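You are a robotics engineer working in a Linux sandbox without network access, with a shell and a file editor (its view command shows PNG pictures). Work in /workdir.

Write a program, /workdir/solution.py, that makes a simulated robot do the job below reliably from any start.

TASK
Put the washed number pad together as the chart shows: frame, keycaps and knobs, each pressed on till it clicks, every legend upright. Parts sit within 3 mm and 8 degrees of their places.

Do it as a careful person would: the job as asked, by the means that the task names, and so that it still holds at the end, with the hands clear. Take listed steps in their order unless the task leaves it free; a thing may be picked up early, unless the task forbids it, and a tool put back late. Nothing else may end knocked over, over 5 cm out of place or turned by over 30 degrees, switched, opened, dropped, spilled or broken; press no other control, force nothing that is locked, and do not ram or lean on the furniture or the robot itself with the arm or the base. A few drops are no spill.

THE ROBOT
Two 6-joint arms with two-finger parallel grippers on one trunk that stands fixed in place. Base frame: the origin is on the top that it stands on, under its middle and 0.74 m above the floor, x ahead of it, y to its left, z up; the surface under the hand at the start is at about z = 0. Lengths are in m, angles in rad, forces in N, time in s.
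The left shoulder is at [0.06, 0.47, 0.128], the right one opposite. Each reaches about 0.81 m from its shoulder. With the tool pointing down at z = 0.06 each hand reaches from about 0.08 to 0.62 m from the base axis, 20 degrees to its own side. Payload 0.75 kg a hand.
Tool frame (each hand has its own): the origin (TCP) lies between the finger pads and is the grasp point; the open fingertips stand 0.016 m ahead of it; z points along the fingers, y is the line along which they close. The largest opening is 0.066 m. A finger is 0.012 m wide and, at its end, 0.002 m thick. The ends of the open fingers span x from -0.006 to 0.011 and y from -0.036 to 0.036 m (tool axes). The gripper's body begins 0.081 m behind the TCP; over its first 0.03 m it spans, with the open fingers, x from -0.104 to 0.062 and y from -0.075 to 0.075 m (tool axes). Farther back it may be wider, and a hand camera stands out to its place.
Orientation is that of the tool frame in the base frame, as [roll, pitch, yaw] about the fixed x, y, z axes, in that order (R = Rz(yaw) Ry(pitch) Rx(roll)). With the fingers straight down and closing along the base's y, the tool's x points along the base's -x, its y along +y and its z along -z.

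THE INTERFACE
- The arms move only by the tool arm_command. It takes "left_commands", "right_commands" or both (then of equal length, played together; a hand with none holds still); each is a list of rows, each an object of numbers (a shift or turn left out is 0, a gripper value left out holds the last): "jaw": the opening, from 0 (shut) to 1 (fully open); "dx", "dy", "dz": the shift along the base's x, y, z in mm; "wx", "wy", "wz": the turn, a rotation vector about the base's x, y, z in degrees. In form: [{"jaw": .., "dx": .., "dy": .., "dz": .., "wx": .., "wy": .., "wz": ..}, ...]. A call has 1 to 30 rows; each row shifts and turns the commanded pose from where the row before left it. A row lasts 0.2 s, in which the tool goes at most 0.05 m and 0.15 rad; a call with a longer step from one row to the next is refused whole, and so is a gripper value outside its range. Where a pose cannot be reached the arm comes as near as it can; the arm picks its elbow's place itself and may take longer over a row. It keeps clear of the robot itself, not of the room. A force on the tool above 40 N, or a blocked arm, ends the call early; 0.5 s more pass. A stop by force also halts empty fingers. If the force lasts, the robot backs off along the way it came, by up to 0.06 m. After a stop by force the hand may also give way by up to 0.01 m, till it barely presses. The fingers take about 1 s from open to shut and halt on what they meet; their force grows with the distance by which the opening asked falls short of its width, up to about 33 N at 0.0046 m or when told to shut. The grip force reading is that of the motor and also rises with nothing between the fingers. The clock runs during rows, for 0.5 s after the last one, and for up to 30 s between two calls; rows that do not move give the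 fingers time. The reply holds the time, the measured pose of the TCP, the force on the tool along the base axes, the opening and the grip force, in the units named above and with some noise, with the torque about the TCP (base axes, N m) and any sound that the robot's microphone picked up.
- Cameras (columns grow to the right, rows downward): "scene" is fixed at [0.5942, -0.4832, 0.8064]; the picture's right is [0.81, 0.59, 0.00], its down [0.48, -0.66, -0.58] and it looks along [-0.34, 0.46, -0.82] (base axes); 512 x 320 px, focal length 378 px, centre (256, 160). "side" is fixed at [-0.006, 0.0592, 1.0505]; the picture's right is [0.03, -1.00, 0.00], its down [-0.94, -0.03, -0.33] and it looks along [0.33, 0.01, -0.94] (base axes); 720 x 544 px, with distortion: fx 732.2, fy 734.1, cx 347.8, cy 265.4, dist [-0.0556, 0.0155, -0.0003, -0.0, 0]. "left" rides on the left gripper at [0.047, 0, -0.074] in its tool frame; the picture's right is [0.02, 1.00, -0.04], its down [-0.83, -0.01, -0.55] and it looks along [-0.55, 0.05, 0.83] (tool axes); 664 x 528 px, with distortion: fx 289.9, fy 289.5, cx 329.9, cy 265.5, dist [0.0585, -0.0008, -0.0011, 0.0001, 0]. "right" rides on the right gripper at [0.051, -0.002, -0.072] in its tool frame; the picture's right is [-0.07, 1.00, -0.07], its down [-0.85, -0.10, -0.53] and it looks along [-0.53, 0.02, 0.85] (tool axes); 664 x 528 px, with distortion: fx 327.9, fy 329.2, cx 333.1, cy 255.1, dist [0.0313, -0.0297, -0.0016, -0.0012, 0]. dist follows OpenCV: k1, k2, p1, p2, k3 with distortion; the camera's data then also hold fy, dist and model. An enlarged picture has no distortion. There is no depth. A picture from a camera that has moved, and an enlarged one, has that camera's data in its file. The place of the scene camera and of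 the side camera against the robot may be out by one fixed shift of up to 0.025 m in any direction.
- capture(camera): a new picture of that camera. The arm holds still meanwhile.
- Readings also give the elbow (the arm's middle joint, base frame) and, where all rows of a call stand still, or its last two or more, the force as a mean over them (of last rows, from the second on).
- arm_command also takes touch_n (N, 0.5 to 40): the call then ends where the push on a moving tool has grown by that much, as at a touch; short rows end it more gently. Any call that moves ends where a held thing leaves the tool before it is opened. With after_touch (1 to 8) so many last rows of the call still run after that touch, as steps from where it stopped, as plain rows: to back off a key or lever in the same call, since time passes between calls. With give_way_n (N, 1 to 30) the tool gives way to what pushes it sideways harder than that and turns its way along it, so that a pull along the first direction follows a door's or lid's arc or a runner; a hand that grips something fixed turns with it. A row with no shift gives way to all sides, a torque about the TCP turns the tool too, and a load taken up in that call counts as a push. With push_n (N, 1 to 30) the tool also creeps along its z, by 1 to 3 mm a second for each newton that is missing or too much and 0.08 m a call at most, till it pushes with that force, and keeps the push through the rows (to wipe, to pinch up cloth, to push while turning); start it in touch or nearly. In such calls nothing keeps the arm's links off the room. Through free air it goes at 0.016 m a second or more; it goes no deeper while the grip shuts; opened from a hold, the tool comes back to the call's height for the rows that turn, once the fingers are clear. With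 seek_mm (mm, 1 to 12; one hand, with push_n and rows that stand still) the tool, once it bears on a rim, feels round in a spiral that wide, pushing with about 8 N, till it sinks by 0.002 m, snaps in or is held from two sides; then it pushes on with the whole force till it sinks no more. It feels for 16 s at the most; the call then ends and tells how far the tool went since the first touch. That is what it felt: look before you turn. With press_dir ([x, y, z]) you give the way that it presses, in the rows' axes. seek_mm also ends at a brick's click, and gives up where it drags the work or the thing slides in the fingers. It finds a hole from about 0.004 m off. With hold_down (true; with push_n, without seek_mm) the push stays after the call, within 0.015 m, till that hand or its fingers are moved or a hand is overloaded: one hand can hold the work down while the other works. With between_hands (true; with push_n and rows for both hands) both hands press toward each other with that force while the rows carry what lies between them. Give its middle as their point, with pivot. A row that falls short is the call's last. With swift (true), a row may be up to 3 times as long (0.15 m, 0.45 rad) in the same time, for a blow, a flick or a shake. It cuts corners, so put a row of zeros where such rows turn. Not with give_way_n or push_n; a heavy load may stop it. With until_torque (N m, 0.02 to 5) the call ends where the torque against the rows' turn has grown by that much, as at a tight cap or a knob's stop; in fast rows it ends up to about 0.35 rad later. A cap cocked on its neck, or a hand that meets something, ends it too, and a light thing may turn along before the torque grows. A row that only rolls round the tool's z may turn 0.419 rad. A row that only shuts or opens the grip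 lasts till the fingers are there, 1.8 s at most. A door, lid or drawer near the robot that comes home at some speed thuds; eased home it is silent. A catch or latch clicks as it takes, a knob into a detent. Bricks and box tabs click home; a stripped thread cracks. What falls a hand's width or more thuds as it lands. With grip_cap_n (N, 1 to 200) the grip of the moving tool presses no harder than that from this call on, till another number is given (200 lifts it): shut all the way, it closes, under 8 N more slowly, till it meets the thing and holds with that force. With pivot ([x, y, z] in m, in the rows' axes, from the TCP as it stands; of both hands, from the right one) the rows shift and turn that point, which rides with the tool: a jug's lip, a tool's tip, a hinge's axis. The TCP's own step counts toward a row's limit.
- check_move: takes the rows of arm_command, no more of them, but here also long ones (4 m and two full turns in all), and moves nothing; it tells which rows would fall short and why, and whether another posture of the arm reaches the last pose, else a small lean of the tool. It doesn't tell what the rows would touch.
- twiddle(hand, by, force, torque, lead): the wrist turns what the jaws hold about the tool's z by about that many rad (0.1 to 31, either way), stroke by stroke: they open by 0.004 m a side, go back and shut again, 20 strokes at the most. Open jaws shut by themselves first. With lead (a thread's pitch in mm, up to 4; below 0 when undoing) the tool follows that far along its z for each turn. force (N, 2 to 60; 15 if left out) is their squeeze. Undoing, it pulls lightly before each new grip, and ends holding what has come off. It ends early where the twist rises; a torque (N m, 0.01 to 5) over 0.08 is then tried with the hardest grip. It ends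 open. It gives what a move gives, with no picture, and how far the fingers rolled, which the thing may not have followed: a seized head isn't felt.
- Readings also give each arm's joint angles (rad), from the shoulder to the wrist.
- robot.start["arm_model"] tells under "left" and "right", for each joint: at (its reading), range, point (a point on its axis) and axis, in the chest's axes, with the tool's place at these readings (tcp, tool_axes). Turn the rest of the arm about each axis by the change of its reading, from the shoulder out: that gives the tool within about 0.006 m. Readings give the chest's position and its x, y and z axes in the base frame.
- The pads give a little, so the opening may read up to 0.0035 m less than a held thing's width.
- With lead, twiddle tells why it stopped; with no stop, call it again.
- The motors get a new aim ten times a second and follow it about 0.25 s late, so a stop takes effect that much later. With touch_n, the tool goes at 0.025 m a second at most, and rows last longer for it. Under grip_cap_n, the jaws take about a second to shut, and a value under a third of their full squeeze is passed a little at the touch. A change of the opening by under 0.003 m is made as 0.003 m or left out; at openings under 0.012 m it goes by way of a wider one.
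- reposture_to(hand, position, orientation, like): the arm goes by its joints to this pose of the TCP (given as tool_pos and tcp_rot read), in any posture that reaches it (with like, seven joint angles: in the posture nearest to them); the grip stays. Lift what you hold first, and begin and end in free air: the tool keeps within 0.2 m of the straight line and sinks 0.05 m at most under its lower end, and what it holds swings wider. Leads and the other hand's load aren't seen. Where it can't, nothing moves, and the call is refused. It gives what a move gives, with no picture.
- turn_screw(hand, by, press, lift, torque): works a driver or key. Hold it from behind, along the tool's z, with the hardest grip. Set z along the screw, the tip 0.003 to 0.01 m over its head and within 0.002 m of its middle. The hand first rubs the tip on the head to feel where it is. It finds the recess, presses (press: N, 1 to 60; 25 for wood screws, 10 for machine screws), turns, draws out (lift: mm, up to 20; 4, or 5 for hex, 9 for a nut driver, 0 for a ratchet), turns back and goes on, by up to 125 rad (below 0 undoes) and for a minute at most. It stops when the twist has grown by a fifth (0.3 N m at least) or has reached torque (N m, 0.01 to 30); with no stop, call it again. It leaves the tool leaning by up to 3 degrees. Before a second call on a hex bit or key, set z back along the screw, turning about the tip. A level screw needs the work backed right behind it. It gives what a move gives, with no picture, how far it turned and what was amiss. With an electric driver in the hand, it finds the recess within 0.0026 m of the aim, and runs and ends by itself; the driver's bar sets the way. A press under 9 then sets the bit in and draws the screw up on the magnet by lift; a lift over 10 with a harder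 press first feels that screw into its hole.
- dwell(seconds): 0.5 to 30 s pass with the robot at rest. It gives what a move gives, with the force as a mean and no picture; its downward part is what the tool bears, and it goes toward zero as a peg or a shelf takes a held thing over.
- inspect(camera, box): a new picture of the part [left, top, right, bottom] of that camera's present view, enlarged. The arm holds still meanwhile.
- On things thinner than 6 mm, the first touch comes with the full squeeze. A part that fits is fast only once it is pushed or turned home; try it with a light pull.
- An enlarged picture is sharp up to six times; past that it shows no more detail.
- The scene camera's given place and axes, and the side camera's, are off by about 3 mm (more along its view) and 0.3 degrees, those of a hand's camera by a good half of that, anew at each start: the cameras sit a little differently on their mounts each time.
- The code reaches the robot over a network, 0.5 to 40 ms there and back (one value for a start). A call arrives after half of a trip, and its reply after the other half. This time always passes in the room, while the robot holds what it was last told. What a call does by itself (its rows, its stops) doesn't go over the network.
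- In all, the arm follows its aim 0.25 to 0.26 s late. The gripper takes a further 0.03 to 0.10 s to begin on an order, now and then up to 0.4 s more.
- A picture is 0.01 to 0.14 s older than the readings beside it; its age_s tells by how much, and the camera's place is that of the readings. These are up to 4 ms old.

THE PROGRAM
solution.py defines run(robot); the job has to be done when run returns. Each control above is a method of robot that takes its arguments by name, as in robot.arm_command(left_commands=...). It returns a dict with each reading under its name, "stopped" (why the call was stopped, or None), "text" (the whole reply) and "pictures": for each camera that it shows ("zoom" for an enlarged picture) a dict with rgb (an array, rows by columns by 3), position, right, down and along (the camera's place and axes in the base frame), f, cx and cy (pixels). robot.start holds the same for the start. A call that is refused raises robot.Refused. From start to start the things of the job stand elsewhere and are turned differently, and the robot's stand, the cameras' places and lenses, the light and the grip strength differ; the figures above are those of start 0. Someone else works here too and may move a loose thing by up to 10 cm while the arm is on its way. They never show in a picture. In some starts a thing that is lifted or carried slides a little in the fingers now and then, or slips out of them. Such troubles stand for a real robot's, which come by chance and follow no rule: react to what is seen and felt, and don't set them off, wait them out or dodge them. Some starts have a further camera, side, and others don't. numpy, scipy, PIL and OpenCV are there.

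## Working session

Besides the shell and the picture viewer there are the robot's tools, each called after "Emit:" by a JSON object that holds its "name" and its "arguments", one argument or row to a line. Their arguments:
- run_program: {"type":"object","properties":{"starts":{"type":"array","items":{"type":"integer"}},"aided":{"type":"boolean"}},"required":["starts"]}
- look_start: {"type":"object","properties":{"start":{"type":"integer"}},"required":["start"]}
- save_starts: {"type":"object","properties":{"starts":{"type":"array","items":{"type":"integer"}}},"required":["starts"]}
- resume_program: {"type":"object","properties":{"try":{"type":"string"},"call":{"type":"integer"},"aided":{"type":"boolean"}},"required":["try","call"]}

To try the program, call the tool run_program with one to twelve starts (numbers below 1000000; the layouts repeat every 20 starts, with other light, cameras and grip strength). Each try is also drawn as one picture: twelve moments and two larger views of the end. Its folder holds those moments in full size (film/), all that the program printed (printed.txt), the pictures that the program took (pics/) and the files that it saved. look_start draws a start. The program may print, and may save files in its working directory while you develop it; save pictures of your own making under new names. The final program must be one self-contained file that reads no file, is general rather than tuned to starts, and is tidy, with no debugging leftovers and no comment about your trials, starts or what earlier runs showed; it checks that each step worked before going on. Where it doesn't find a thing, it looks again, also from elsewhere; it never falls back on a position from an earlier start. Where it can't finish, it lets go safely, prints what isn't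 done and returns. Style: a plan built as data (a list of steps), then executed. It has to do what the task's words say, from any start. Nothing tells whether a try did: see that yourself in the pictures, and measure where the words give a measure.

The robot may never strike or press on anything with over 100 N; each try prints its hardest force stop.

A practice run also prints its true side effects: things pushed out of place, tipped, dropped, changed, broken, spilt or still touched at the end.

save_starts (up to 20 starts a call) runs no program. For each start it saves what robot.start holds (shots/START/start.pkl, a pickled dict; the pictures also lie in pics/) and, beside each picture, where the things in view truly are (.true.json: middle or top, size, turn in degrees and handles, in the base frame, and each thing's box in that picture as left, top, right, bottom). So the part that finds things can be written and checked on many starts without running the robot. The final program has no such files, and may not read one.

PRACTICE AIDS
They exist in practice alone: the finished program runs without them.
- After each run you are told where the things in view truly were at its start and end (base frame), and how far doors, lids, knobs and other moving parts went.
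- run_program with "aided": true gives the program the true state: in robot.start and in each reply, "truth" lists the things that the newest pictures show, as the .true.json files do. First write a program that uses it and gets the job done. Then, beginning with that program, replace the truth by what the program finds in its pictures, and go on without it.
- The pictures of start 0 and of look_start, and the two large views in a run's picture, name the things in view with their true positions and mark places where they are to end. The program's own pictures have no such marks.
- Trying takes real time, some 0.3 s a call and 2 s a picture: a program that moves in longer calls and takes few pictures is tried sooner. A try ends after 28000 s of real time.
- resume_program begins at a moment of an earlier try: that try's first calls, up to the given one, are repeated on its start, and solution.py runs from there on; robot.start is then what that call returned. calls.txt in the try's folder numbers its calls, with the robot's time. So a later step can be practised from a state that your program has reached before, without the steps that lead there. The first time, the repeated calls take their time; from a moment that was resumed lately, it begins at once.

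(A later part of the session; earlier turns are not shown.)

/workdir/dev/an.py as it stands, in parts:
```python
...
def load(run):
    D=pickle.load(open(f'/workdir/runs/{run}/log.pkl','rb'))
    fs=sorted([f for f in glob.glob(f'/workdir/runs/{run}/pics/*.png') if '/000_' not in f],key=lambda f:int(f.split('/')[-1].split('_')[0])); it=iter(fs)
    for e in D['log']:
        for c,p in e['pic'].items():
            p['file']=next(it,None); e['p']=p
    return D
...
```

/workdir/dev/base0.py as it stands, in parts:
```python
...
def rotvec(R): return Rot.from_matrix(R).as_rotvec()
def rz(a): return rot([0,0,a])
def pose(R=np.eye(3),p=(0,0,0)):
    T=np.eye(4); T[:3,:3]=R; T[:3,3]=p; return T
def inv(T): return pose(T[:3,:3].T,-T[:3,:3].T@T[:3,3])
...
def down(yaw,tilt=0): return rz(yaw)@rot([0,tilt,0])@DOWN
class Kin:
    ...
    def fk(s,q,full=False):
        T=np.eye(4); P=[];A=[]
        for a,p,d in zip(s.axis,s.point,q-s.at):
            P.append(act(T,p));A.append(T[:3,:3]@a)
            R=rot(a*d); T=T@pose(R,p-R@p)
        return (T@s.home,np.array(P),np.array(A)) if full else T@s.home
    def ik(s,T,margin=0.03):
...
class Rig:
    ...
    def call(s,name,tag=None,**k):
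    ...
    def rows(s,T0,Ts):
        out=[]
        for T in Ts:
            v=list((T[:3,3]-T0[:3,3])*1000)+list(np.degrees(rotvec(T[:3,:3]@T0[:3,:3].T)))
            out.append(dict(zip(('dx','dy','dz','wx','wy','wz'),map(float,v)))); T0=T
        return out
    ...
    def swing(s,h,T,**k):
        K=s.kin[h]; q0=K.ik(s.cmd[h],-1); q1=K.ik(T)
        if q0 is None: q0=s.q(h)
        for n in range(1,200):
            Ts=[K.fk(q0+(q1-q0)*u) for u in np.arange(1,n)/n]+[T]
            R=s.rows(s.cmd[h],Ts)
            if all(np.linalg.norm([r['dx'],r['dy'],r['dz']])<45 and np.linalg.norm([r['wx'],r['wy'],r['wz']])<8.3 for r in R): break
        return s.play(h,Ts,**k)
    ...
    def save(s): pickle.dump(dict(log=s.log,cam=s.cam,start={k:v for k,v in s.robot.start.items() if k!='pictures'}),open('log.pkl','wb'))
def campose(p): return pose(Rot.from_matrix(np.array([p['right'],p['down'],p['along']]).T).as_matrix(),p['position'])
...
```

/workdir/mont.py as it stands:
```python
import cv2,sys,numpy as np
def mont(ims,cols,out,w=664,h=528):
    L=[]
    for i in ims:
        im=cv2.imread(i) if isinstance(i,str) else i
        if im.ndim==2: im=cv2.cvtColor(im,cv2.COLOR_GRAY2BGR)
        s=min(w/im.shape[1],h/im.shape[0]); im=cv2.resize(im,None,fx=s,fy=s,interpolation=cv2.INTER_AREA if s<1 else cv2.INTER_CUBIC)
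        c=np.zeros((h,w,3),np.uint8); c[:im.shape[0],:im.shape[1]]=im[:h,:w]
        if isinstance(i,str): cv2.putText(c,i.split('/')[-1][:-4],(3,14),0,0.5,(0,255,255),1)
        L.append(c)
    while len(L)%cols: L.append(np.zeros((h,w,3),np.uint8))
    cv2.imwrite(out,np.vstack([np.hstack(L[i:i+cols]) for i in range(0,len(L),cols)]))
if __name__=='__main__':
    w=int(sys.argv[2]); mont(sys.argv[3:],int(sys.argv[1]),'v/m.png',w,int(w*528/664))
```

View /workdir/v/003_start2_sw.png

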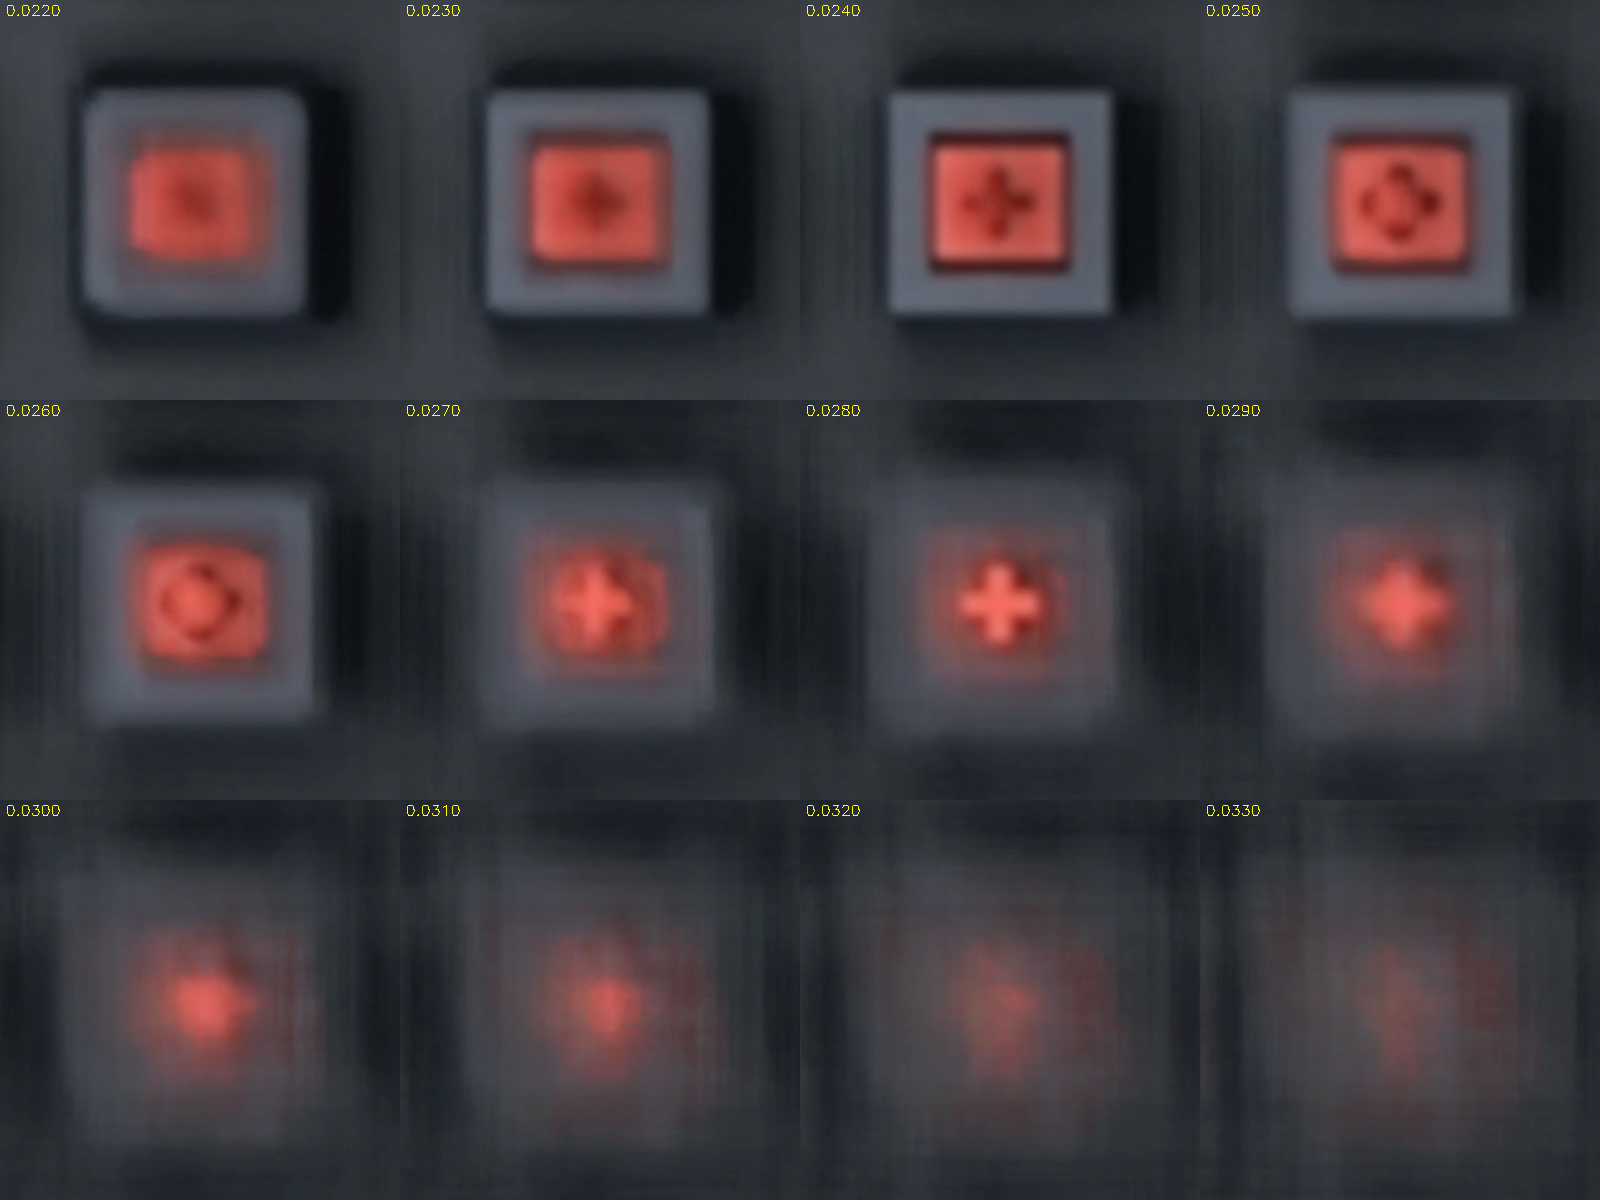

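View /workdir/v/003_start2_med.png

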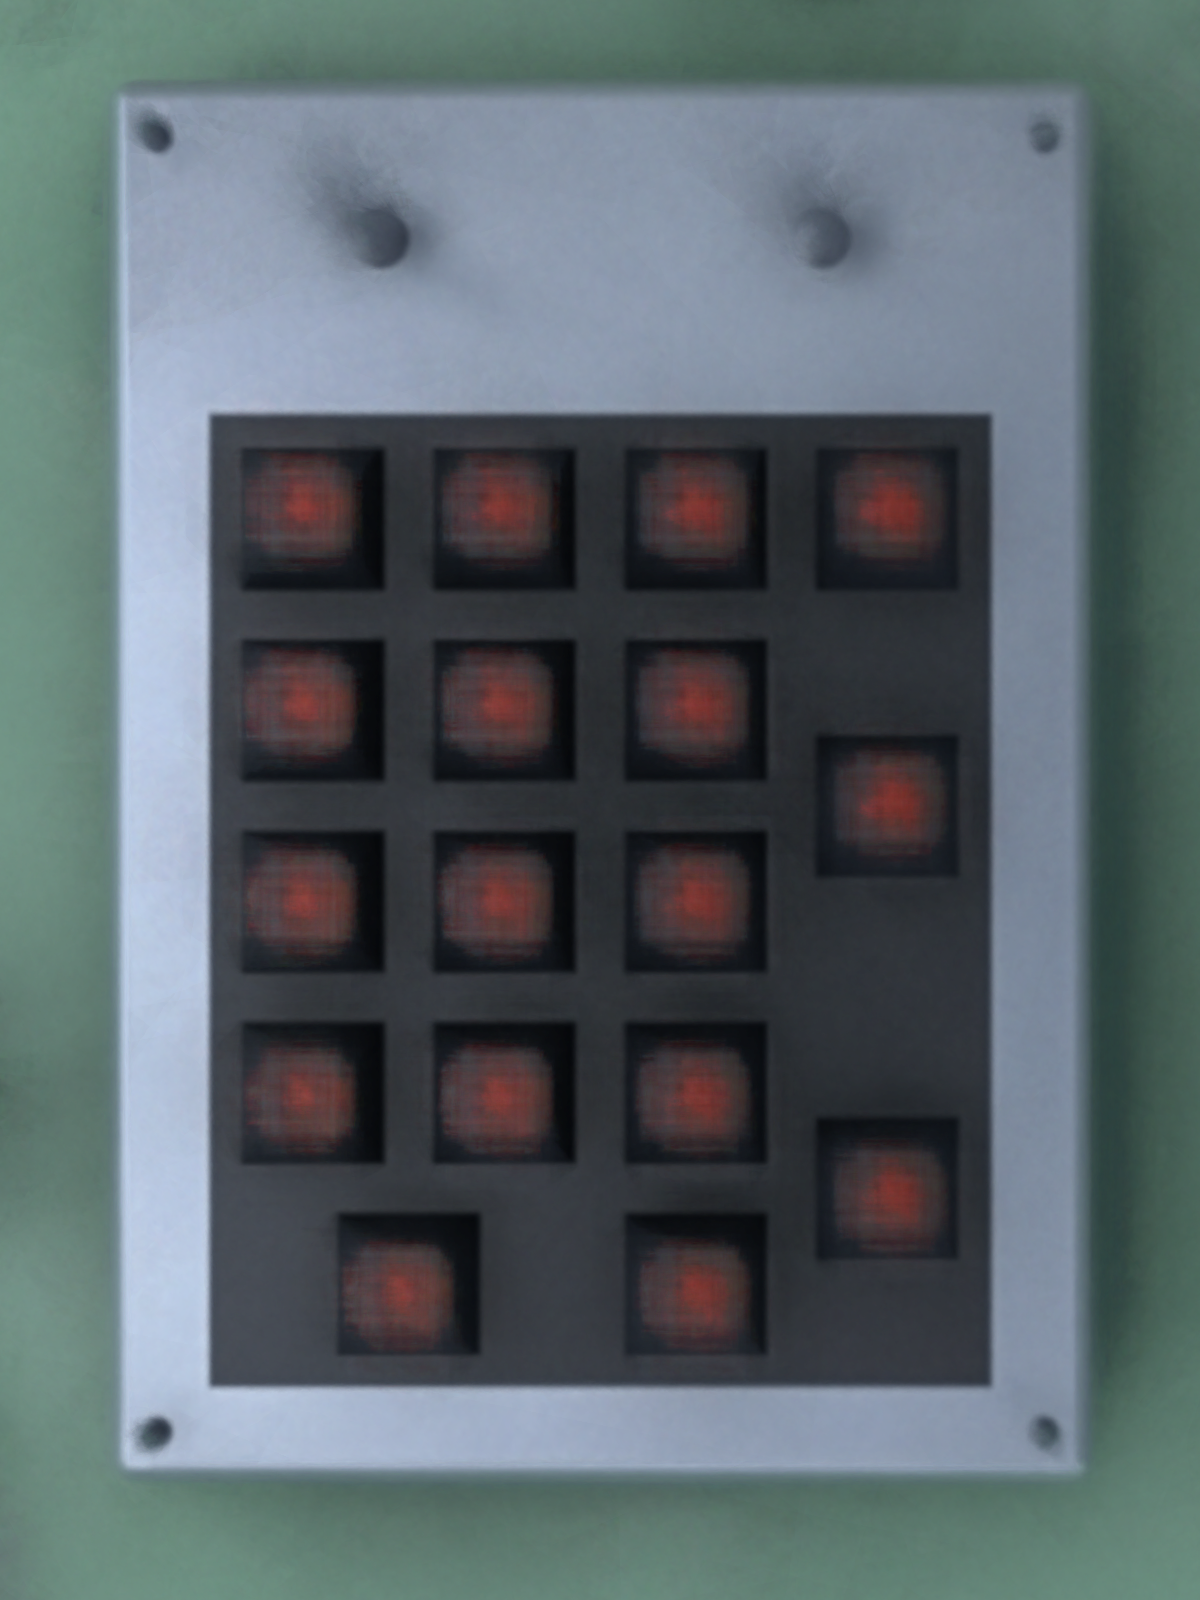

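```bash
cd /workdir/dev; cat > a3.py <<'EOF'
from an import *
def data(run):
    D=load(run); E={e['n']:e for e in D['log']}; th=D['start']['truth'][0]; s=th['size'][1]/0.13725
    W=pose(rz(np.radians(th['yaw'])),[*th['centre'][:2],th['foot_top_z'][0]])@pose(p=[0,-0.012*s,0])
    R=[]
    for n,T,k,sd in pickle.load(open(f'/workdir/v/{run}_p1.pkl','rb')):
        e=E[n]; h=e['args']['camera']
        T=T@pose(p=[0,0,0.018]); T[:3,3]*=0.9953; T=T@pose(p=[0,0,-0.018])
        if h not in('left','right'):
            X=T.copy(); X[:3,3]*=s; X=inv(W)@campose(e['p'])@X; print(h,X[:3,3]*1000,np.degrees(rotvec(X[:3,:3]))); continue
        R.append(dict(n=n,h=h,tag=e['tag'],T=T,k=k,read=campose(e['p'])@inv(D['cam'][h]),cmd=e['cmd'][h],e=e,q=np.array(e['read'][h+'_joint angles'])[[0,1,3,4,5,6]]))
    return D,W,s,R
if __name__=='__main__':
  for run in ('003_start2',):
    D,W,s,R=data(run)
    for r in R:
        if r['h']!='right' or (r['k']<8 and r['tag']=='pad'): continue
        K=Kin(D['start'],r['h']); T=r['T'].copy(); T[:3,3]*=s; X=W@inv(T)@inv(D['cam'][r['h']]); q=K.ik(X,-1); A=r['read']
        if r['tag']=='pad': print(r['n'],'q',r['q'].round(2),'dp',((X-A)[:3,3]*1000).round(1),'dr',np.degrees(rotvec(X[:3,:3]@A[:3,:3].T)).round(1),'dq',None if q is None else np.degrees(q-r['q']).round(1),'cmd',np.degrees(r['q']-K.ik(r['cmd'])).round(1))
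        else:
            Z=rz(-r['q'][0]*0-1.13)
            print(r['n'],'cmd',(Z@r['cmd'][:3,3]*1000).round(1),'read',(Z@A[:3,3]*1000).round(1),'true',(Z@X[:3,3]*1000).round(1),r['k'],np.degrees(r['q']-K.ik(r['cmd'])).round(2),(Z@r['e']['read']['right_wrist_force']).round(0))
EOF
time python3 a3.py
```

```text
side [-2.629  0.482  4.291] [0.031 0.133 0.027]
scene [0.478 4.353 9.076] [ 0.174  0.187 -0.125]
8 q [ 1.17  0.55  1.09 -0.05  1.4  -0.64] dp [-0.3 -1.6 -1.1] dr [-0.5 -0.4  4. ] dq [ 0.  -0.2  0.5 -0.1 -0.  -4. ] cmd [-0.6 -0.8  0.7  1.4  1.2 -0.8]
10 q [ 1.18  0.68  0.94 -0.05  1.62 -0.39] dp [-0.7 -1.6 -1.1] dr [-0.3  0.3  3.9] dq [ 0.1 -0.2  0.5 -0.1 -0.1 -3.8] cmd [-0.8 -0.4  0.   1.4  1.1 -0.8]
12 q [1.13 0.68 1.02 0.02 1.25 1.61] dp [-0.1  1.9 -1.6] dr [-0.4 -1.   3.9] dq [ 0.2  0.5 -0.5 -0.4  0.1 -3.8] cmd [ 0.6 -0.8  1.2 -1.1 -0.5  0.6]
14 q [ 1.14  0.66  1.03 -0.06  1.68  1.57] dp [-0.4  0.7 -1.9] dr [0.2 0.6 3.9] dq [ 0.2  0.1  0.2 -0.3 -0.4 -3.8] cmd [ 0.6  0.7  0.7 -0.7 -0.2  0.5]
16 q [ 1.08  0.57  1.12 -0.03  1.57 -2.19] dp [ 2.  -2.  -1.4] dr [-0.2  0.1  4. ] dq [-0.2 -0.   0.3 -0.4 -0.  -4. ] cmd [ 0.2  3.4 -3.6  0.1  4.4  0. ]
18 q [ 1.09  0.5   1.16 -0.19  1.44 -2.85] dp [ 2.6 -1.  -0.4] dr [-0.8 -0.2  3.8] dq [-0.1  0.   0.1 -0.5 -0.  -4. ] cmd [ 0.3  2.9 -2.9 -0.6  3.6  0.6]
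20 q [ 1.23  0.74  0.7   0.07  1.61 -2.32] dp [ 1.6  0.3 -1.1] dr [-0.2 -0.8  3.8] dq [ 0.   0.6 -1.  -0.3  0.9 -3.9] cmd [-0.1  2.2 -4.9 -0.2  5.1 -0. ]
22 q [1.1  0.72 0.98 0.16 1.5  0.15] dp [-1.2 -0.6 -1.7] dr [ 0.5 -0.2  3.9] dq [ 0.2 -0.2  0.6 -0.1 -0.3 -3.9] cmd [-0.3  1.5  0.2  0.8  0.3 -0.6]
24 q [ 1.12  0.77  0.83  0.02  1.66 -1.47] dp [ 0.8 -1.9 -1.1] dr [-0.1  0.1  3.9] dq [-0.1 -0.   0.2 -0.3  0.2 -4. ] cmd [-0.4  1.2 -2.9  1.2  3.8 -0.2]
26 q [ 1.22  0.9   0.63 -0.14  1.84 -0.9 ] dp [-0.1 -1.3 -0.8] dr [-0.4  0.8  3.7] dq [-0.  -0.2  0.5 -0.1 -0.1 -3.8] cmd [-0.5  0.5 -1.7  1.2  2.5 -0.6]
28 q [ 1.1   0.65  1.03 -0.02  1.55 -1.96] dp [ 1.7 -1.6 -1.5] dr [-0.3 -0.   4. ] dq [-0.1  0.   0.2 -0.5  0.1 -4. ] cmd [ 0.2  3.4 -3.4  0.1  4.3  0.4]
30 q [ 1.14  0.61  1.1  -0.03  1.5  -1.67] dp [ 1.3 -2.1 -1.5] dr [-0.3 -0.1  4. ] dq [-0.  -0.   0.3 -0.4  0.1 -3.9] cmd [-0.5  3.  -3.   0.8  3.9 -0.7]
32 q [ 1.23  0.34  1.59 -0.18  0.92 -2.88] dp [ 1.3 -0.  -1.1] dr [-1.1 -1.3  3.8] dq [ 0.   0.1 -0.  -0.5  0.1 -3.7] cmd [ 0.5  1.9 -2.  -1.1  3.9  1.1]
35 q [ 1.22  0.69  1.03 -0.16  1.46  1.9 ] dp [-0.1  1.4 -1.5] dr [-0.5  0.   4. ] dq [ 0.2  0.2 -0.  -0.4 -0.2 -3.7] cmd [ 0.4 -0.9  0.8 -1.1  0.5  0.2]
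40 q [ 1.13  0.79  0.74 -0.01  1.72 -1.58] dp [ 1.1 -1.4 -1.1] dr [-0.2  0.   3.9] dq [ 0.   0.   0.  -0.4  0.2 -3.9] cmd [-0.2  1.9 -4.1  0.8  4.1 -0.5]
42 q [ 1.29  0.58  1.17 -0.18  1.37 -0.32] dp [-1.1 -1.3 -1.3] dr [-0.9 -0.2  3.9] dq [ 0.1 -0.2  0.7 -0.1 -0.3 -3.8] cmd [-0.6  1.6 -1.   1.6  1.5 -1.3]
44 q [1.19 0.58 1.   0.08 1.57 2.74] dp [ 0.9  1.  -1.1] dr [ 0.2 -0.6  3.9] dq [ 0.1  0.2 -0.3 -0.6  0.1 -3.8] cmd [ 0.7  0.4 -1.5 -1.5  2.4  0.7]
47 q [ 1.05  0.68  0.95  0.09  1.62 -2.39] dp [ 2.2 -1.2 -1.7] dr [ 0.2 -0.2  3.9] dq [-0.   0.2 -0.  -0.4  0.2 -4. ] cmd [ 0.3  1.3 -3.3 -0.1  4.3  0.7]
49 q [ 1.26  0.88  0.64 -0.19  1.92 -1.32] dp [ 0.4 -1.4 -0.6] dr [-0.5  0.9  3.6] dq [ 0.1 -0.3  0.7 -0.2 -0.2 -3.8] cmd [-0.7  1.2 -3.2  1.1  3.7 -0.9]
51 q [1.08 0.31 1.66 0.02 0.87 0.31] dp [-1.5 -1.  -2.2] dr [-0.7 -1.1  4. ] dq [ 0.  -0.1  0.5  0.  -0.3 -4.1] cmd [-0.   0.4  0.5  1.   0.3 -0.9]
53 q [ 1.21  0.55  1.02 -0.04  1.55  0.83] dp [-1.2 -0.1 -0.4] dr [-0.2 -0.1  3.9] dq [ 0.1 -0.1  0.4 -0.  -0.2 -3.8] cmd [-0.2 -1.6  1.6  0.2 -0.4 -0.2]
55 q [ 1.09  0.2   1.28  0.01  1.54 -0.97] dp [-0.1 -3.2  0.6] dr [-0.6 -0.7  3.9] dq [-0.1 -0.4  0.4 -0.2  0.4 -4. ] cmd [-0.5  2.1 -2.4  1.2  2.6 -0.4]
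57 q [ 1.34  0.24  1.66 -0.32  1.2   1.84] dp [-1.1  0.1 -1.7] dr [-1.1 -0.3  3.9] dq [ 0.3 -0.   0.5 -0.4 -0.4 -3.5] cmd [ 0.4 -1.4  0.  -1.   0.8  0.3]
59 q [0.89 0.44 1.36 0.25 1.43 0.7 ] dp [-0.6 -1.2 -1.4] dr [ 0.8 -0.5  3.9] dq [-0.  -0.2  0.5 -0.2 -0.4 -4.1] cmd [ 0.2 -1.7  1.6  0.1 -0.5  0.5]
61 q [ 1.06  0.58  0.9   0.02  1.67 -0.79] dp [ 0.3 -2.3 -0.2] dr [-0.3 -0.1  3.9] dq [-0.1 -0.2  0.4 -0.1  0.2 -4. ] cmd [-0.6  0.4 -1.5  1.4  2.3 -0.2]
63 q [ 1.28  0.48  0.91 -0.02  1.74  2.51] dp [0.1 0.6 0.4] dr [-0.  -0.4  3.9] dq [ 0.2  0.  -0.2 -0.4  0.  -3.8] cmd [ 0.4  2.7 -2.6 -1.4  2.9  0.2]
65 q [ 0.98 -0.09  1.88  0.26  1.08  1.13] dp [-1.4 -1.5 -0.5] dr [-0.  -1.6  3.8] dq [ 0.1 -0.3  0.4 -0.3 -0.1 -3.7] cmd [ 0.7  0.1 -0.6 -1.3  0.9  1.8]
67 q [ 1.11  0.25  1.29  0.06  1.34 -2.09] dp [ 1.3 -2.9 -0.3] dr [-0.4 -1.4  3.8] dq [-0.1 -0.4  0.6 -0.3  0.  -4. ] cmd [-0.3  0.9 -2.6  0.5  4.1  0.1]
69 q [ 1.25  0.5   1.32 -0.24  1.34 -1.52] dp [ 0.9 -2.2 -1.1] dr [-1.  -0.1  3.9] dq [-0.  -0.2  0.7 -0.3 -0.3 -3.8] cmd [-0.4 -0.  -2.1  1.1  3.2 -1. ]
71 q [0.97 0.3  1.56 0.22 1.2  1.12] dp [-0.6 -0.7 -1.5] dr [ 0.4 -1.   4. ] dq [ 0.1 -0.2  0.5 -0.2 -0.4 -3.9] cmd [ 0.4  0.3  0.3 -0.6  0.2  0.3]
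73 q [ 1.31  0.3   1.32 -0.08  1.52 -0.67] dp [-1.3 -2.8 -0.2] dr [-0.5 -0.3  3.9] dq [ 0.2 -0.4  0.6 -0.2 -0.  -3.7] cmd [-0.5 -0.2 -1.   1.4  2.1 -0.7]
75 q [ 0.84 -0.09  1.63  0.1   1.53 -1.94] dp [ 1.9 -4.5 -0.2] dr [-0.4 -0.6  3.9] dq [-0.5 -0.2  0.1 -0.3  0.6 -4.5] cmd [-0.   2.3 -3.3 -0.1  3.8  0.1]
78 q [ 1.42  0.24  1.48 -0.07  1.36  2.86] dp [-0.3  0.3 -0.2] dr [-0.3 -0.7  4. ] dq [ 0.3 -0.   0.1 -0.5  0.  -3.6] cmd [ 0.5 -0.1 -1.  -1.4  2.8  0.9]
80 q [ 1.44  0.24  1.31 -0.24  1.61 -0.05] dp [-2.  -2.3  0.4] dr [-1.  -0.1  3.8] dq [ 0.3 -0.4  0.4 -0.   0.1 -3.6] cmd [-0.5  0.9 -0.7  1.1  1.3 -0.6]
82 q [ 1.13  0.62  0.91 -0.18  1.64  0.14] dp [-0.5 -1.  -0.8] dr [-0.7  0.2  3.8] dq [ 0.1 -0.2  0.5  0.  -0.2 -3.8] cmd [-0.1 -0.4 -0.3  0.7  0.9 -0.8]
84 q [1.13 0.46 1.11 0.08 1.36 1.52] dp [-0.1  0.7 -0.3] dr [ 0.  -1.   3.9] dq [ 0.1 -0.   0.1 -0.1 -0.2 -3.9] cmd [ 0.4  1.5 -1.  -0.9  1.1  0.6]
86 q [ 1.19 -0.18  2.02 -0.2   1.15  1.39] dp [-1.4 -1.8 -0.9] dr [-0.9 -0.5  3.9] dq [ 0.2 -0.4  0.6 -0.3 -0.2 -3.7] cmd [ 0.1 -0.3 -0.5 -0.3  1.2  0.3]
88 q [ 0.97  0.66  0.94  0.22  1.7  -2.2 ] dp [ 1.8 -2.  -1.5] dr [ 0.7 -0.3  3.9] dq [-0.1 -0.   0.2 -0.5  0.1 -4.1] cmd [ 0.2  0.8 -2.2 -0.2  3.6  0.8]
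90 q [ 1.02  0.66  1.06  0.19  1.43 -2.45] dp [ 2.1 -1.2 -2.3] dr [ 0.2 -0.8  4. ] dq [-0.1  0.3 -0.2 -0.6  0.3 -4. ] cmd [-0.2  2.1 -3.4 -0.3  4.6  0.8]
92 cmd [ 142.4 -250.6   64. ] read [ 137.8 -250.6   70.5] true [ 136.4 -250.8   68.7] 27 [-0.62 -1.12  0.75  1.38  0.68 -0.71] [-17.  -2.  -1.]
94 cmd [ 142.4 -250.6   64. ] read [ 137.8 -250.5   70.3] true [ 136.4 -250.6   68.4] 27 [-0.62 -1.07  0.75  1.38  0.68 -0.6 ] [-18.  -1.  -1.]
96 cmd [ 142.4 -250.6   64. ] read [ 137.8 -250.5   70.3] true [ 136.4 -250.6   68.4] 27 [-0.62 -1.07  0.75  1.38  0.68 -0.6 ] [-18.  -1.  -2.]
98 cmd [ 142.4 -250.6   64. ] read [ 137.8 -250.5   70.3] true [ 136.4 -250.6   68.4] 27 [-0.62 -1.07  0.75  1.38  0.68 -0.6 ] [-17.  -1.  -1.]
100 cmd [ 143.4 -250.6   64. ] read [ 138.2 -250.7   69.1] true [ 137.  -250.6   67.2] 27 [-0.62 -1.1   1.06  1.38  0.58 -0.6 ] [-22.  -0.  -2.]
102 cmd [ 144.4 -250.6   64. ] read [ 139.1 -250.7   69. ] true [ 137.6 -250.6   67. ] 27 [-0.62 -1.19  1.25  1.38  0.42 -0.6 ] [-22.  -0.  -3.]
104 cmd [ 145.4 -250.6   64. ] read [ 140.2 -250.6   68.9] true [ 139.  -250.6   67.1] 28 [-0.62 -1.11  1.22  1.38  0.43 -0.6 ] [-23.   0.  -4.]
106 cmd [ 146.4 -250.6   64. ] read [ 141.1 -250.6   69.2] true [ 139.9 -250.6   67.3] 28 [-0.62 -1.2   1.31  1.38  0.32 -0.6 ] [-23.  -0.  -4.]
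108 cmd [ 145.4 -250.6   64. ] read [ 141.1 -250.6   69.2] true [ 139.9 -250.6   67.3] 28 [-0.62 -0.94  0.82  1.38  0.54 -0.6 ] [-14.  -1.  -2.]
110 cmd [ 144.4 -250.6   64. ] read [ 141.1 -250.6   69.2] true [ 139.9 -250.6   67.3] 28 [-0.62 -0.67  0.34  1.38  0.82 -0.6 ] [ 7. -2.  4.]
112 cmd [ 143.4 -250.6   64. ] read [ 140.4 -250.7   67.6] true [ 138.9 -250.6   65.4] 27 [-0.62 -0.41  0.14  1.38  0.86 -0.6 ] [10. -1.  4.]
114 cmd [ 142.4 -250.6   64. ] read [ 138.7 -250.6   64.9] true [ 137.4 -250.6   62.9] 26 [-0.62 -0.15  0.18  1.38  0.85 -0.6 ] [13. -2.  3.]
116 cmd [ 141.4 -250.6   64. ] read [ 137.7 -250.5   62.7] true [ 136.2 -250.6   60.9] 25 [-0.63  0.11  0.11  1.38  1.01 -0.6 ] [15. -0.  2.]
118 cmd [ 141.4 -249.6   64. ] read [ 137.1 -250.7   61.9] true [ 135.6 -250.6   59.9] 24 [-0.73  0.11  0.29  1.38  0.89 -0.71] [16. -0.  2.]
120 cmd [ 141.4 -248.6   64. ] read [ 136.7 -248.9   61.9] true [ 135.5 -248.9   59.8] 24 [-0.61  0.1   0.29  1.38  0.89 -0.64] [ 9. -1.  0.]
122 cmd [ 141.4 -247.6   64. ] read [ 136.9 -248.2   61.3] true [ 135.4 -248.1   59.4] 25 [-0.6   0.1   0.41  1.38  0.89 -0.63] [16. -0.  3.]
124 cmd [ 141.4 -246.6   64. ] read [ 136.6 -247.4   60.9] true [ 135.2 -247.3   58.9] 26 [-0.65  0.1   0.53  1.38  0.77 -0.74] [16.  0.  2.]
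126 cmd [ 141.4 -247.6   64. ] read [ 136.7 -247.4   60.7] true [ 135.3 -247.3   58.7] 26 [-0.54  0.1   0.52  1.38  0.66 -0.63] [17.  1.  2.]
128 cmd [ 141.4 -248.6   64. ] read [ 136.7 -247.4   60.7] true [ 135.3 -247.3   58.7] 26 [-0.44  0.1   0.52  1.38  0.66 -0.52] [12.  0.  1.]
130 cmd [ 141.4 -249.6   64. ] read [ 136.7 -247.4   60.7] true [ 135.3 -247.3   58.7] 26 [-0.33  0.11  0.51  1.38  0.66 -0.42] [16.  1.  2.]
132 cmd [ 141.4 -250.6   64. ] read [ 136.6 -248.3   60.7] true [ 135.3 -248.3   58.7] 25 [-0.28  0.11  0.51  1.38  0.66 -0.43] [12. -0. -0.]
134 cmd [ 141.4 -251.6   64. ] read [ 136.7 -249.5   60.5] true [ 135.3 -249.2   58.7] 24 [-0.29  0.11  0.51  1.38  0.66 -0.44] [15.  1.  2.]
136 cmd [ 141.4 -251.6   63. ] read [ 136.2 -249.4   59.6] true [ 135.  -249.2   57.5] 24 [-0.29  0.07  0.68  1.38  0.65 -0.44] [16.  0.  2.]
138 cmd [ 141.4 -251.6   62. ] read [ 136.5 -249.5   59.6] true [ 135.3 -249.3   57.5] 24 [-0.29  0.03  0.56  1.38  0.7  -0.44] [10.  1.  1.]
140 cmd [ 141.4 -251.6   61. ] read [ 136.5 -249.5   59.6] true [ 135.3 -249.3   57.5] 24 [-0.29 -0.02  0.45  1.38  0.85 -0.44] [11.  0.  2.]
142 cmd [ 141.4 -251.6   60. ] read [ 136.5 -249.5   59.6] true [ 135.3 -249.3   57.5] 24 [-0.29 -0.06  0.33  1.38  1.01 -0.44] [3. 0. 0.]
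144 cmd [ 141.4 -251.6   61. ] read [ 136.5 -249.5   59.6] true [ 135.3 -249.3   57.5] 24 [-0.29 -0.02  0.45  1.38  0.85 -0.44] [3. 0. 1.]
146 cmd [ 141.4 -251.6   62. ] read [ 136.5 -249.5   59.6] true [ 135.3 -249.3   57.5] 24 [-0.29  0.03  0.56  1.38  0.7  -0.44] [-1.  1. -1.]
148 cmd [ 141.4 -251.6   63. ] read [ 136.1 -249.5   59.6] true [ 134.9 -249.3   57.5] 23 [-0.29  0.07  0.68  1.38  0.65 -0.44] [-4.  1. -3.]
150 cmd [ 141.4 -251.6   64. ] read [ 136.1 -249.3   59.7] true [ 134.6 -249.3   57.6] 23 [-0.29  0.11  0.8   1.38  0.61 -0.44] [-6.  1. -4.]
152 cmd [ 141.4 -251.6   65. ] read [ 135.7 -249.3   59.7] true [ 134.3 -249.3   57.6] 24 [-0.29  0.15  0.91  1.38  0.5  -0.44] [-4.  1. -4.]
154 cmd [ 141.4 -251.6   75. ] read [ 135.6 -249.3   67.2] true [ 134.3 -249.3   65.4] 26 [-0.29  0.53  0.67  1.38  0.83 -0.44] [-10.   1.  -6.]
156 cmd [ 141.4 -251.6   65. ] read [ 136.2 -249.4   61.5] true [ 135.1 -249.3   59.7] 24 [-0.29  0.15  0.4   1.38  0.85 -0.44] [17. -0.  2.]
158 cmd [ 141.4 -251.6   65. ] read [ 136.2 -249.4   61.4] true [ 135.1 -249.3   59.7] 24 [-0.29  0.15  0.51  1.38  0.85 -0.44] [17.  0.  2.]
160 cmd [ 141.4 -251.6   65. ] read [ 136.2 -249.4   61.4] true [ 135.1 -249.3   59.7] 24 [-0.29  0.15  0.51  1.38  0.85 -0.44] [17.  2.  2.]
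real	0m0.545s
user	0m0.610s
sys	0m0.079s
```

```bash
cd /workdir/dev; cat >> an.py <<'EOF'
def jac(K,q):
    T,P,A=K.fk(q,True); return np.vstack([np.cross(A,T[:3,3]-P).T,A.T])
def rd(e,h):
    r=e['read']; return pose(Rot.from_euler('xyz',r[h+'_tcp_rot']).as_matrix(),r[h+'_tool_pos']),np.array(r[h+'_joint angles'])[[0,1,3,4,5,6]],np.r_[r.get(h+'_mean force',r[h+'_wrist_force']),r[h+'_moment']]
EOF
python3 - <<'EOF'
from an import *
D=load('003_start2'); print(D['start']['right_tcp_rot'],D['start']['left_tcp_rot'])
for h in ('right','left'):
  K=Kin(D['start'],h)
  for e in D['log']:
    if e['name']=='arm_command' and h+'_commands' in e['args'] and e['tag'] in('small','wait'):
        T,q,F=rd(e,h); print(e['n'],np.degrees(q).round(2),np.degrees(K.ik(e['cmd'][h])-q).round(2),(jac(K,q).T@F).round(2))
EOF
```

```text
[-3.128, -0.011, 3.142] [3.14, -0.011, 3.14]
93 [ 64.57  41.08  57.58   1.38  81.7  -17.48] [ 0.62  1.07 -0.75 -1.38 -0.68  0.6 ] [-0.16  1.78  4.62 -0.05  3.32 -0.04]
95 [ 64.57  41.08  57.58   1.38  81.7  -17.48] [ 0.62  1.07 -0.75 -1.38 -0.68  0.6 ] [-0.4   1.6   4.55 -0.1   3.35 -0.01]
97 [ 64.57  41.08  57.58   1.38  81.7  -17.48] [ 0.62  1.07 -0.75 -1.38 -0.68  0.6 ] [-0.12  1.62  4.59 -0.03  3.4  -0.01]
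99 [ 64.57  41.31  57.41   1.38  81.82 -17.48] [ 0.62  0.84 -0.58 -1.38 -0.79  0.6 ] [-0.07  2.51  5.82 -0.03  4.02 -0.04]
101 [ 64.57  41.48  57.12   1.38  81.88 -17.48] [ 0.62  0.93 -0.77 -1.38 -0.64  0.6 ] [ 0.07  2.45  5.82  0.07  4.05 -0.02]
103 [ 64.57  41.83  56.61   1.38  82.1  -17.48] [ 0.62  0.84 -0.74 -1.38 -0.65  0.6 ] [-0.23  2.52  5.9  -0.09  4.12 -0.01]
105 [ 64.57  42.    56.21   1.38  82.22 -17.48] [ 0.62  0.94 -0.82 -1.38 -0.54  0.6 ] [-0.14  2.41  5.81 -0.06  4.1  -0.02]
107 [ 64.57  42.    56.21   1.38  82.22 -17.48] [ 0.62  1.2  -1.31 -1.38 -0.32  0.6 ] [-0.14  1.62  4.05 -0.05  2.89 -0.02]
109 [ 64.57  42.    56.21   1.38  82.28 -17.48] [ 0.62  0.94 -0.82 -1.38 -0.6   0.6 ] [-0.38 -1.82 -1.89 -0.03 -0.72 -0.01]
111 [ 64.57  42.    56.49   1.38  82.1  -17.48] [ 0.62  0.67 -0.62 -1.38 -0.65  0.6 ] [-0.31 -2.35 -3.41 -0.   -1.85 -0.05]
113 [ 64.57  42.    57.01   1.38  81.88 -17.48] [ 0.62  0.41 -0.66 -1.38 -0.64  0.6 ] [-0.44 -2.25 -3.91 -0.04 -2.37  0.02]
115 [ 64.57  42.    57.41   1.38  81.82 -17.48] [ 0.62  0.15 -0.58 -1.38 -0.79  0.6 ] [-0.38 -1.98 -4.01 -0.02 -2.55 -0.  ]
117 [ 64.57  42.    57.58   1.38  81.7  -17.48] [ 0.63 -0.11 -0.28 -1.38 -0.89  0.6 ] [-0.52 -1.92 -4.32 -0.04 -2.9   0.  ]
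119 [ 64.8   42.    57.58   1.38  81.7  -17.3 ] [ 0.5  -0.11 -0.29 -1.38 -0.89  0.53] [-0.29 -0.89 -2.56 -0.02 -1.85 -0.03]
121 [ 64.92  42.    57.7    1.38  81.7  -17.19] [ 0.49 -0.1  -0.4  -1.38 -0.89  0.52] [-0.45 -2.   -4.45 -0.05 -2.99 -0.01]
123 [ 64.97  42.    57.81   1.38  81.59 -17.19] [ 0.54 -0.1  -0.52 -1.38 -0.77  0.63] [-0.44 -1.88 -4.4  -0.08 -2.98 -0.03]
125 [ 64.97  42.    57.81   1.38  81.47 -17.19] [ 0.65 -0.1  -0.53 -1.38 -0.66  0.74] [-0.2  -1.96 -4.42  0.05 -2.95 -0.  ]
127 [ 64.97  42.    57.81   1.38  81.47 -17.19] [ 0.54 -0.1  -0.52 -1.38 -0.66  0.63] [ 0.1  -1.29 -3.17  0.14 -2.19  0.06]
129 [ 64.97  42.    57.81   1.38  81.47 -17.19] [ 0.44 -0.1  -0.52 -1.38 -0.66  0.52] [-0.02 -1.94 -4.42  0.15 -3.05  0.04]
131 [ 64.92  42.    57.81   1.38  81.47 -17.3 ] [ 0.39 -0.11 -0.51 -1.38 -0.66  0.53] [ 0.15 -0.63 -2.51  0.14 -1.98  0.  ]
133 [ 64.8   42.    57.81   1.38  81.47 -17.42] [ 0.4  -0.11 -0.51 -1.38 -0.66  0.54] [ 0.06 -1.95 -4.18  0.19 -2.73  0.02]
135 [ 64.8   42.    58.1    1.38  81.3  -17.42] [ 0.29 -0.11 -0.8  -1.38 -0.49  0.44] [ 0.25 -1.91 -4.34  0.2  -2.88  0.04]
137 [ 64.8   42.    58.1    1.38  81.19 -17.42] [ 0.29 -0.07 -0.68 -1.38 -0.54  0.44] [ 0.14 -1.41 -3.16  0.18 -2.08  0.03]
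139 [ 64.8   42.    58.1    1.38  81.19 -17.42] [ 0.29 -0.03 -0.56 -1.38 -0.7   0.44] [ 0.11 -1.41 -3.05  0.19 -1.94  0.06]
141 [ 64.8   42.    58.1    1.38  81.19 -17.42] [ 0.29  0.02 -0.45 -1.38 -0.85  0.44] [ 0.25 -0.32 -0.75  0.15 -0.37 -0.01]
143 [ 64.8   42.    58.1    1.38  81.19 -17.42] [ 0.29  0.06 -0.33 -1.38 -1.01  0.44] [ 0.15 -0.27 -0.55  0.15 -0.19  0.04]
145 [ 64.8   42.    58.1    1.38  81.19 -17.42] [ 0.29  0.02 -0.45 -1.38 -0.85  0.44] [0.2  0.81 0.76 0.16 0.34 0.02]
147 [ 64.8   42.    58.1    1.38  81.3  -17.42] [ 0.29 -0.03 -0.56 -1.38 -0.81  0.44] [ 0.16  2.07  2.37  0.13  1.03 -0.02]
149 [ 64.8   42.    58.1    1.38  81.42 -17.42] [ 0.29 -0.07 -0.68 -1.38 -0.77  0.44] [0.15 1.84 2.01 0.1  0.76 0.03]
151 [ 64.8   42.    58.1    1.38  81.47 -17.42] [ 0.29 -0.11 -0.8  -1.38 -0.66  0.44] [ 0.22  1.97  1.86  0.12  0.56 -0.01]
153 [ 64.8   42.    56.61   1.38  83.42 -17.42] [ 0.29 -0.15  0.58 -1.38 -2.45  0.44] [0.23 3.24 3.78 0.11 1.74 0.  ]
155 [ 64.8   42.    57.58   1.38  81.82 -17.42] [ 0.29 -0.53 -1.64 -1.38  0.77  0.44] [ 0.08 -1.84 -4.36  0.17 -2.97  0.03]
157 [ 64.8   42.    57.7    1.38  81.82 -17.42] [ 0.29 -0.15 -0.51 -1.38 -0.85  0.44] [ 0.15 -1.87 -4.52  0.18 -3.1   0.03]
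159 [ 64.8   42.    57.7    1.38  81.82 -17.42] [ 0.29 -0.15 -0.51 -1.38 -0.85  0.44] [ 0.33 -1.86 -4.49  0.24 -3.07  0.05]
247 [63.31 37.99 66.52  0.   76.89 16.67] [ 0.11 -0.99 -0.42 -0.    0.02  0.19] [-0.19 -1.71 -4.9  -0.13 -3.15 -0.05]
249 [63.31 37.99 66.52  0.   76.89 16.67] [ 0.11 -0.99 -0.42 -0.    0.02  0.19] [-0.33 -1.72 -4.99 -0.25 -3.22 -0.04]
251 [63.31 37.99 66.52  0.   76.89 16.67] [ 0.11 -0.99 -0.42 -0.    0.02  0.19] [-0.4  -1.7  -4.88 -0.32 -3.15 -0.08]
253 [63.31 37.99 66.52  0.   76.89 16.67] [ 0.11 -0.99 -0.42 -0.    0.02  0.19] [-0.36  1.61  1.86 -0.24  0.69 -0.06]
255 [63.31 37.99 66.18  0.   77.01 16.67] [ 0.11 -0.77 -0.48 -0.    0.08  0.19] [-0.22  2.77  4.3  -0.2   2.12 -0.04]
257 [63.31 37.99 66.18  0.   77.01 16.67] [ 0.11 -0.54 -0.88 -0.    0.25  0.19] [-0.29  3.01  4.51 -0.2   2.22 -0.04]
259 [63.31 37.99 65.78  0.   77.18 16.67] [ 0.12 -0.32 -0.88 -0.    0.26  0.19] [-0.13  2.71  4.85 -0.17  2.68 -0.05]
261 [63.31 37.99 65.78  0.   77.18 16.67] [ 0.12 -0.09 -1.29 -0.    0.44  0.19] [-0.27  1.49  2.47 -0.2   1.38 -0.03]
263 [63.31 37.99 65.78  0.   77.18 16.67] [ 0.12 -0.32 -0.88 -0.    0.26  0.19] [-0.16 -0.45 -1.31 -0.15 -0.78 -0.06]
265 [63.31 37.99 65.78  0.   77.18 16.67] [ 0.11 -0.54 -0.48 -0.    0.08  0.19] [-0.15 -0.54 -1.91 -0.11 -1.25 -0.03]
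267 [63.43 37.99 65.89  0.   77.12 16.67] [-0.   -0.77 -0.19 -0.   -0.04  0.19] [-0.15 -1.85 -4.36 -0.18 -2.66 -0.09]
269 [63.43 37.99 66.58  0.   76.89 16.67] [-0.   -0.99 -0.48 -0.    0.02  0.19] [-0.13 -1.66 -4.85 -0.1  -3.12  0.  ]
271 [63.43 37.99 66.58  0.   76.89 16.67] [-0.   -1.22 -0.08 -0.   -0.16  0.19] [-0.03 -1.5  -4.87 -0.1  -3.23 -0.04]
273 [63.43 37.99 66.58  0.   76.89 16.67] [-0.11 -1.21 -0.09 -0.   -0.16  0.08] [-0.07 -1.68 -5.05 -0.08 -3.3  -0.03]
275 [63.31 37.99 66.58  0.   76.89 16.67] [-0.11 -1.21 -0.09 -0.   -0.15 -0.03] [ 0.27 -0.61 -2.9   0.04 -2.05  0.  ]
277 [63.2  37.99 66.58  0.   76.89 16.67] [-0.1  -1.21 -0.09 -0.   -0.15 -0.14] [ 0.06 -0.83 -3.14 -0.02 -2.14  0.04]
279 [63.2  37.99 66.58  0.   76.89 16.67] [-0.21 -1.21 -0.1  -0.   -0.15 -0.25] [ 0.1  -0.85 -3.1  -0.03 -2.08  0.01]
281 [63.2  37.99 66.58  0.   76.89 16.67] [-0.1  -1.21 -0.09 -0.   -0.15 -0.14] [ 0.12 -0.35 -2.25 -0.03 -1.6  -0.02]
283 [63.2  37.99 66.58  0.   76.89 16.67] [ 0.01 -1.21 -0.09 -0.   -0.15 -0.03] [-0.08 -0.16 -2.07 -0.17 -1.57 -0.06]
285 [63.2  37.99 66.58  0.   76.89 16.67] [ 0.12 -1.21 -0.09 -0.   -0.16  0.08] [-0.26 -0.27 -2.08 -0.18 -1.51 -0.05]
287 [63.43 37.99 66.69  0.   76.78 16.79] [-0.   -1.22 -0.2  -0.   -0.04  0.08] [-0.26 -1.59 -4.91 -0.2  -3.23 -0.06]
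289 [63.43 37.99 66.69  0.   76.78 16.79] [ 0.11 -1.22 -0.2  -0.   -0.04  0.19] [-0.45 -1.67 -4.96 -0.26 -3.25 -0.05]
291 [63.48 37.99 66.98  0.   76.49 16.79] [ 0.05 -1.16 -0.38 -0.    0.09  0.19] [-0.36 -1.74 -4.97 -0.25 -3.18 -0.06]
293 [63.48 37.99 67.21  0.   76.32 16.79] [ 0.05 -1.11 -0.51 -0.    0.1   0.19] [-0.26 -1.72 -4.93 -0.19 -3.13 -0.05]
295 [63.48 37.99 67.21  0.   76.32 16.79] [ 0.05 -1.06 -0.41 -0.   -0.05  0.19] [-0.07 -0.69 -2.98 -0.17 -2.08 -0.06]
297 [63.48 37.99 67.21  0.   76.32 16.79] [ 0.05 -1.   -0.31 -0.   -0.2   0.19] [ 0.06 -0.6  -2.95 -0.05 -2.07 -0.07]
299 [63.48 37.99 67.21  0.   76.32 16.79] [ 0.05 -1.06 -0.41 -0.   -0.05  0.19] [-0.11  0.49 -1.39 -0.13 -1.56 -0.06]
301 [63.48 37.99 67.21  0.   76.32 16.79] [ 0.05 -1.11 -0.51 -0.    0.1   0.19] [-0.14  0.62 -1.14 -0.14 -1.4  -0.03]
303 [63.48 37.99 67.21  0.   76.38 16.79] [ 0.05 -1.16 -0.61 -0.    0.2   0.19] [ 0.05  1.26 -0.37 -0.07 -1.13 -0.04]
305 [63.48 37.99 67.21  0.   76.49 16.79] [ 0.05 -1.22 -0.71 -0.    0.24  0.19] [-0.07  1.25 -0.53 -0.1  -1.29 -0.01]
307 [63.48 37.99 66.69  0.   77.98 16.79] [ 0.05 -1.27 -0.3  -0.   -1.09  0.19] [-0.14  3.65  2.36 -0.14 -0.01 -0.04]
309 [63.48 37.99 66.69  0.   77.01 16.79] [ 0.05 -1.76 -1.39 -0.    1.46  0.19] [-0.16 -0.97 -4.73 -0.14 -3.38 -0.06]
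311 [63.48 37.99 66.69  0.   77.01 16.79] [ 0.05 -1.27 -0.3  -0.   -0.12  0.19] [-0.1  -1.47 -5.27 -0.14 -3.61 -0.07]
313 [63.48 37.99 66.69  0.   77.01 16.79] [ 0.05 -1.27 -0.3  -0.   -0.12  0.19] [-0.12 -1.32 -5.18 -0.15 -3.57 -0.05]
```

```bash
cd /workdir; cat > dev/e2.py <<'EOF'
def run(robot):
    g=Rig(robot); rng=np.random.default_rng(1); H=('left','right'); out=[]
    def both(Q,n,hold,tag):
        k={}
        for h in H:
            K=g.kin[h]; q0=K.ik(g.cmd[h],-1); Ts=[K.fk(q0+(Q[h]-q0)*u) for u in np.arange(1,n+1)/n]
            k[h+'_commands']=g.rows(g.cmd[h],Ts+[Ts[-1]]*hold); g.cmd[h]=Ts[-1]
        g.call('arm_command',tag=tag,**k)
    for r,az,yaw in ((0.55,0.0,0),(0.38,0.8,1.5),(0.2,0.8,-1.5)):
        Q0={}
        for h,s in zip(H,(-1,1)):
            K=g.kin[h]; p=K.shoulder+rz(s*az)@[r,0,0]; p[2]=0.11
            T=pose(down(s*az+yaw),p); g.swing(h,T); Q0[h]=K.ik(T)
        for n,hold in ((1,0),(3,2)):
            for a in np.r_[np.arange(0,2,0.25),np.arange(2,-2,-0.25),np.arange(-2,1,0.25)]:
                both({h:Q0[h]+np.radians(a)*np.array([1,1,-1,1,1,1]) for h in H},n,hold,f'tri{n} {r}')
        for i in range(40):
            d=rng.normal(0,1.5,6)
            both({h:Q0[h]+np.radians(d) for h in H},3,0,f'rnd {r}')
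            if i%8==0: g.call('dwell',tag=f'dwell {r}',seconds=1)
    g.save()
EOF
cat dev/base0.py dev/e2.py > solution.py
```

```text
(no output)
```

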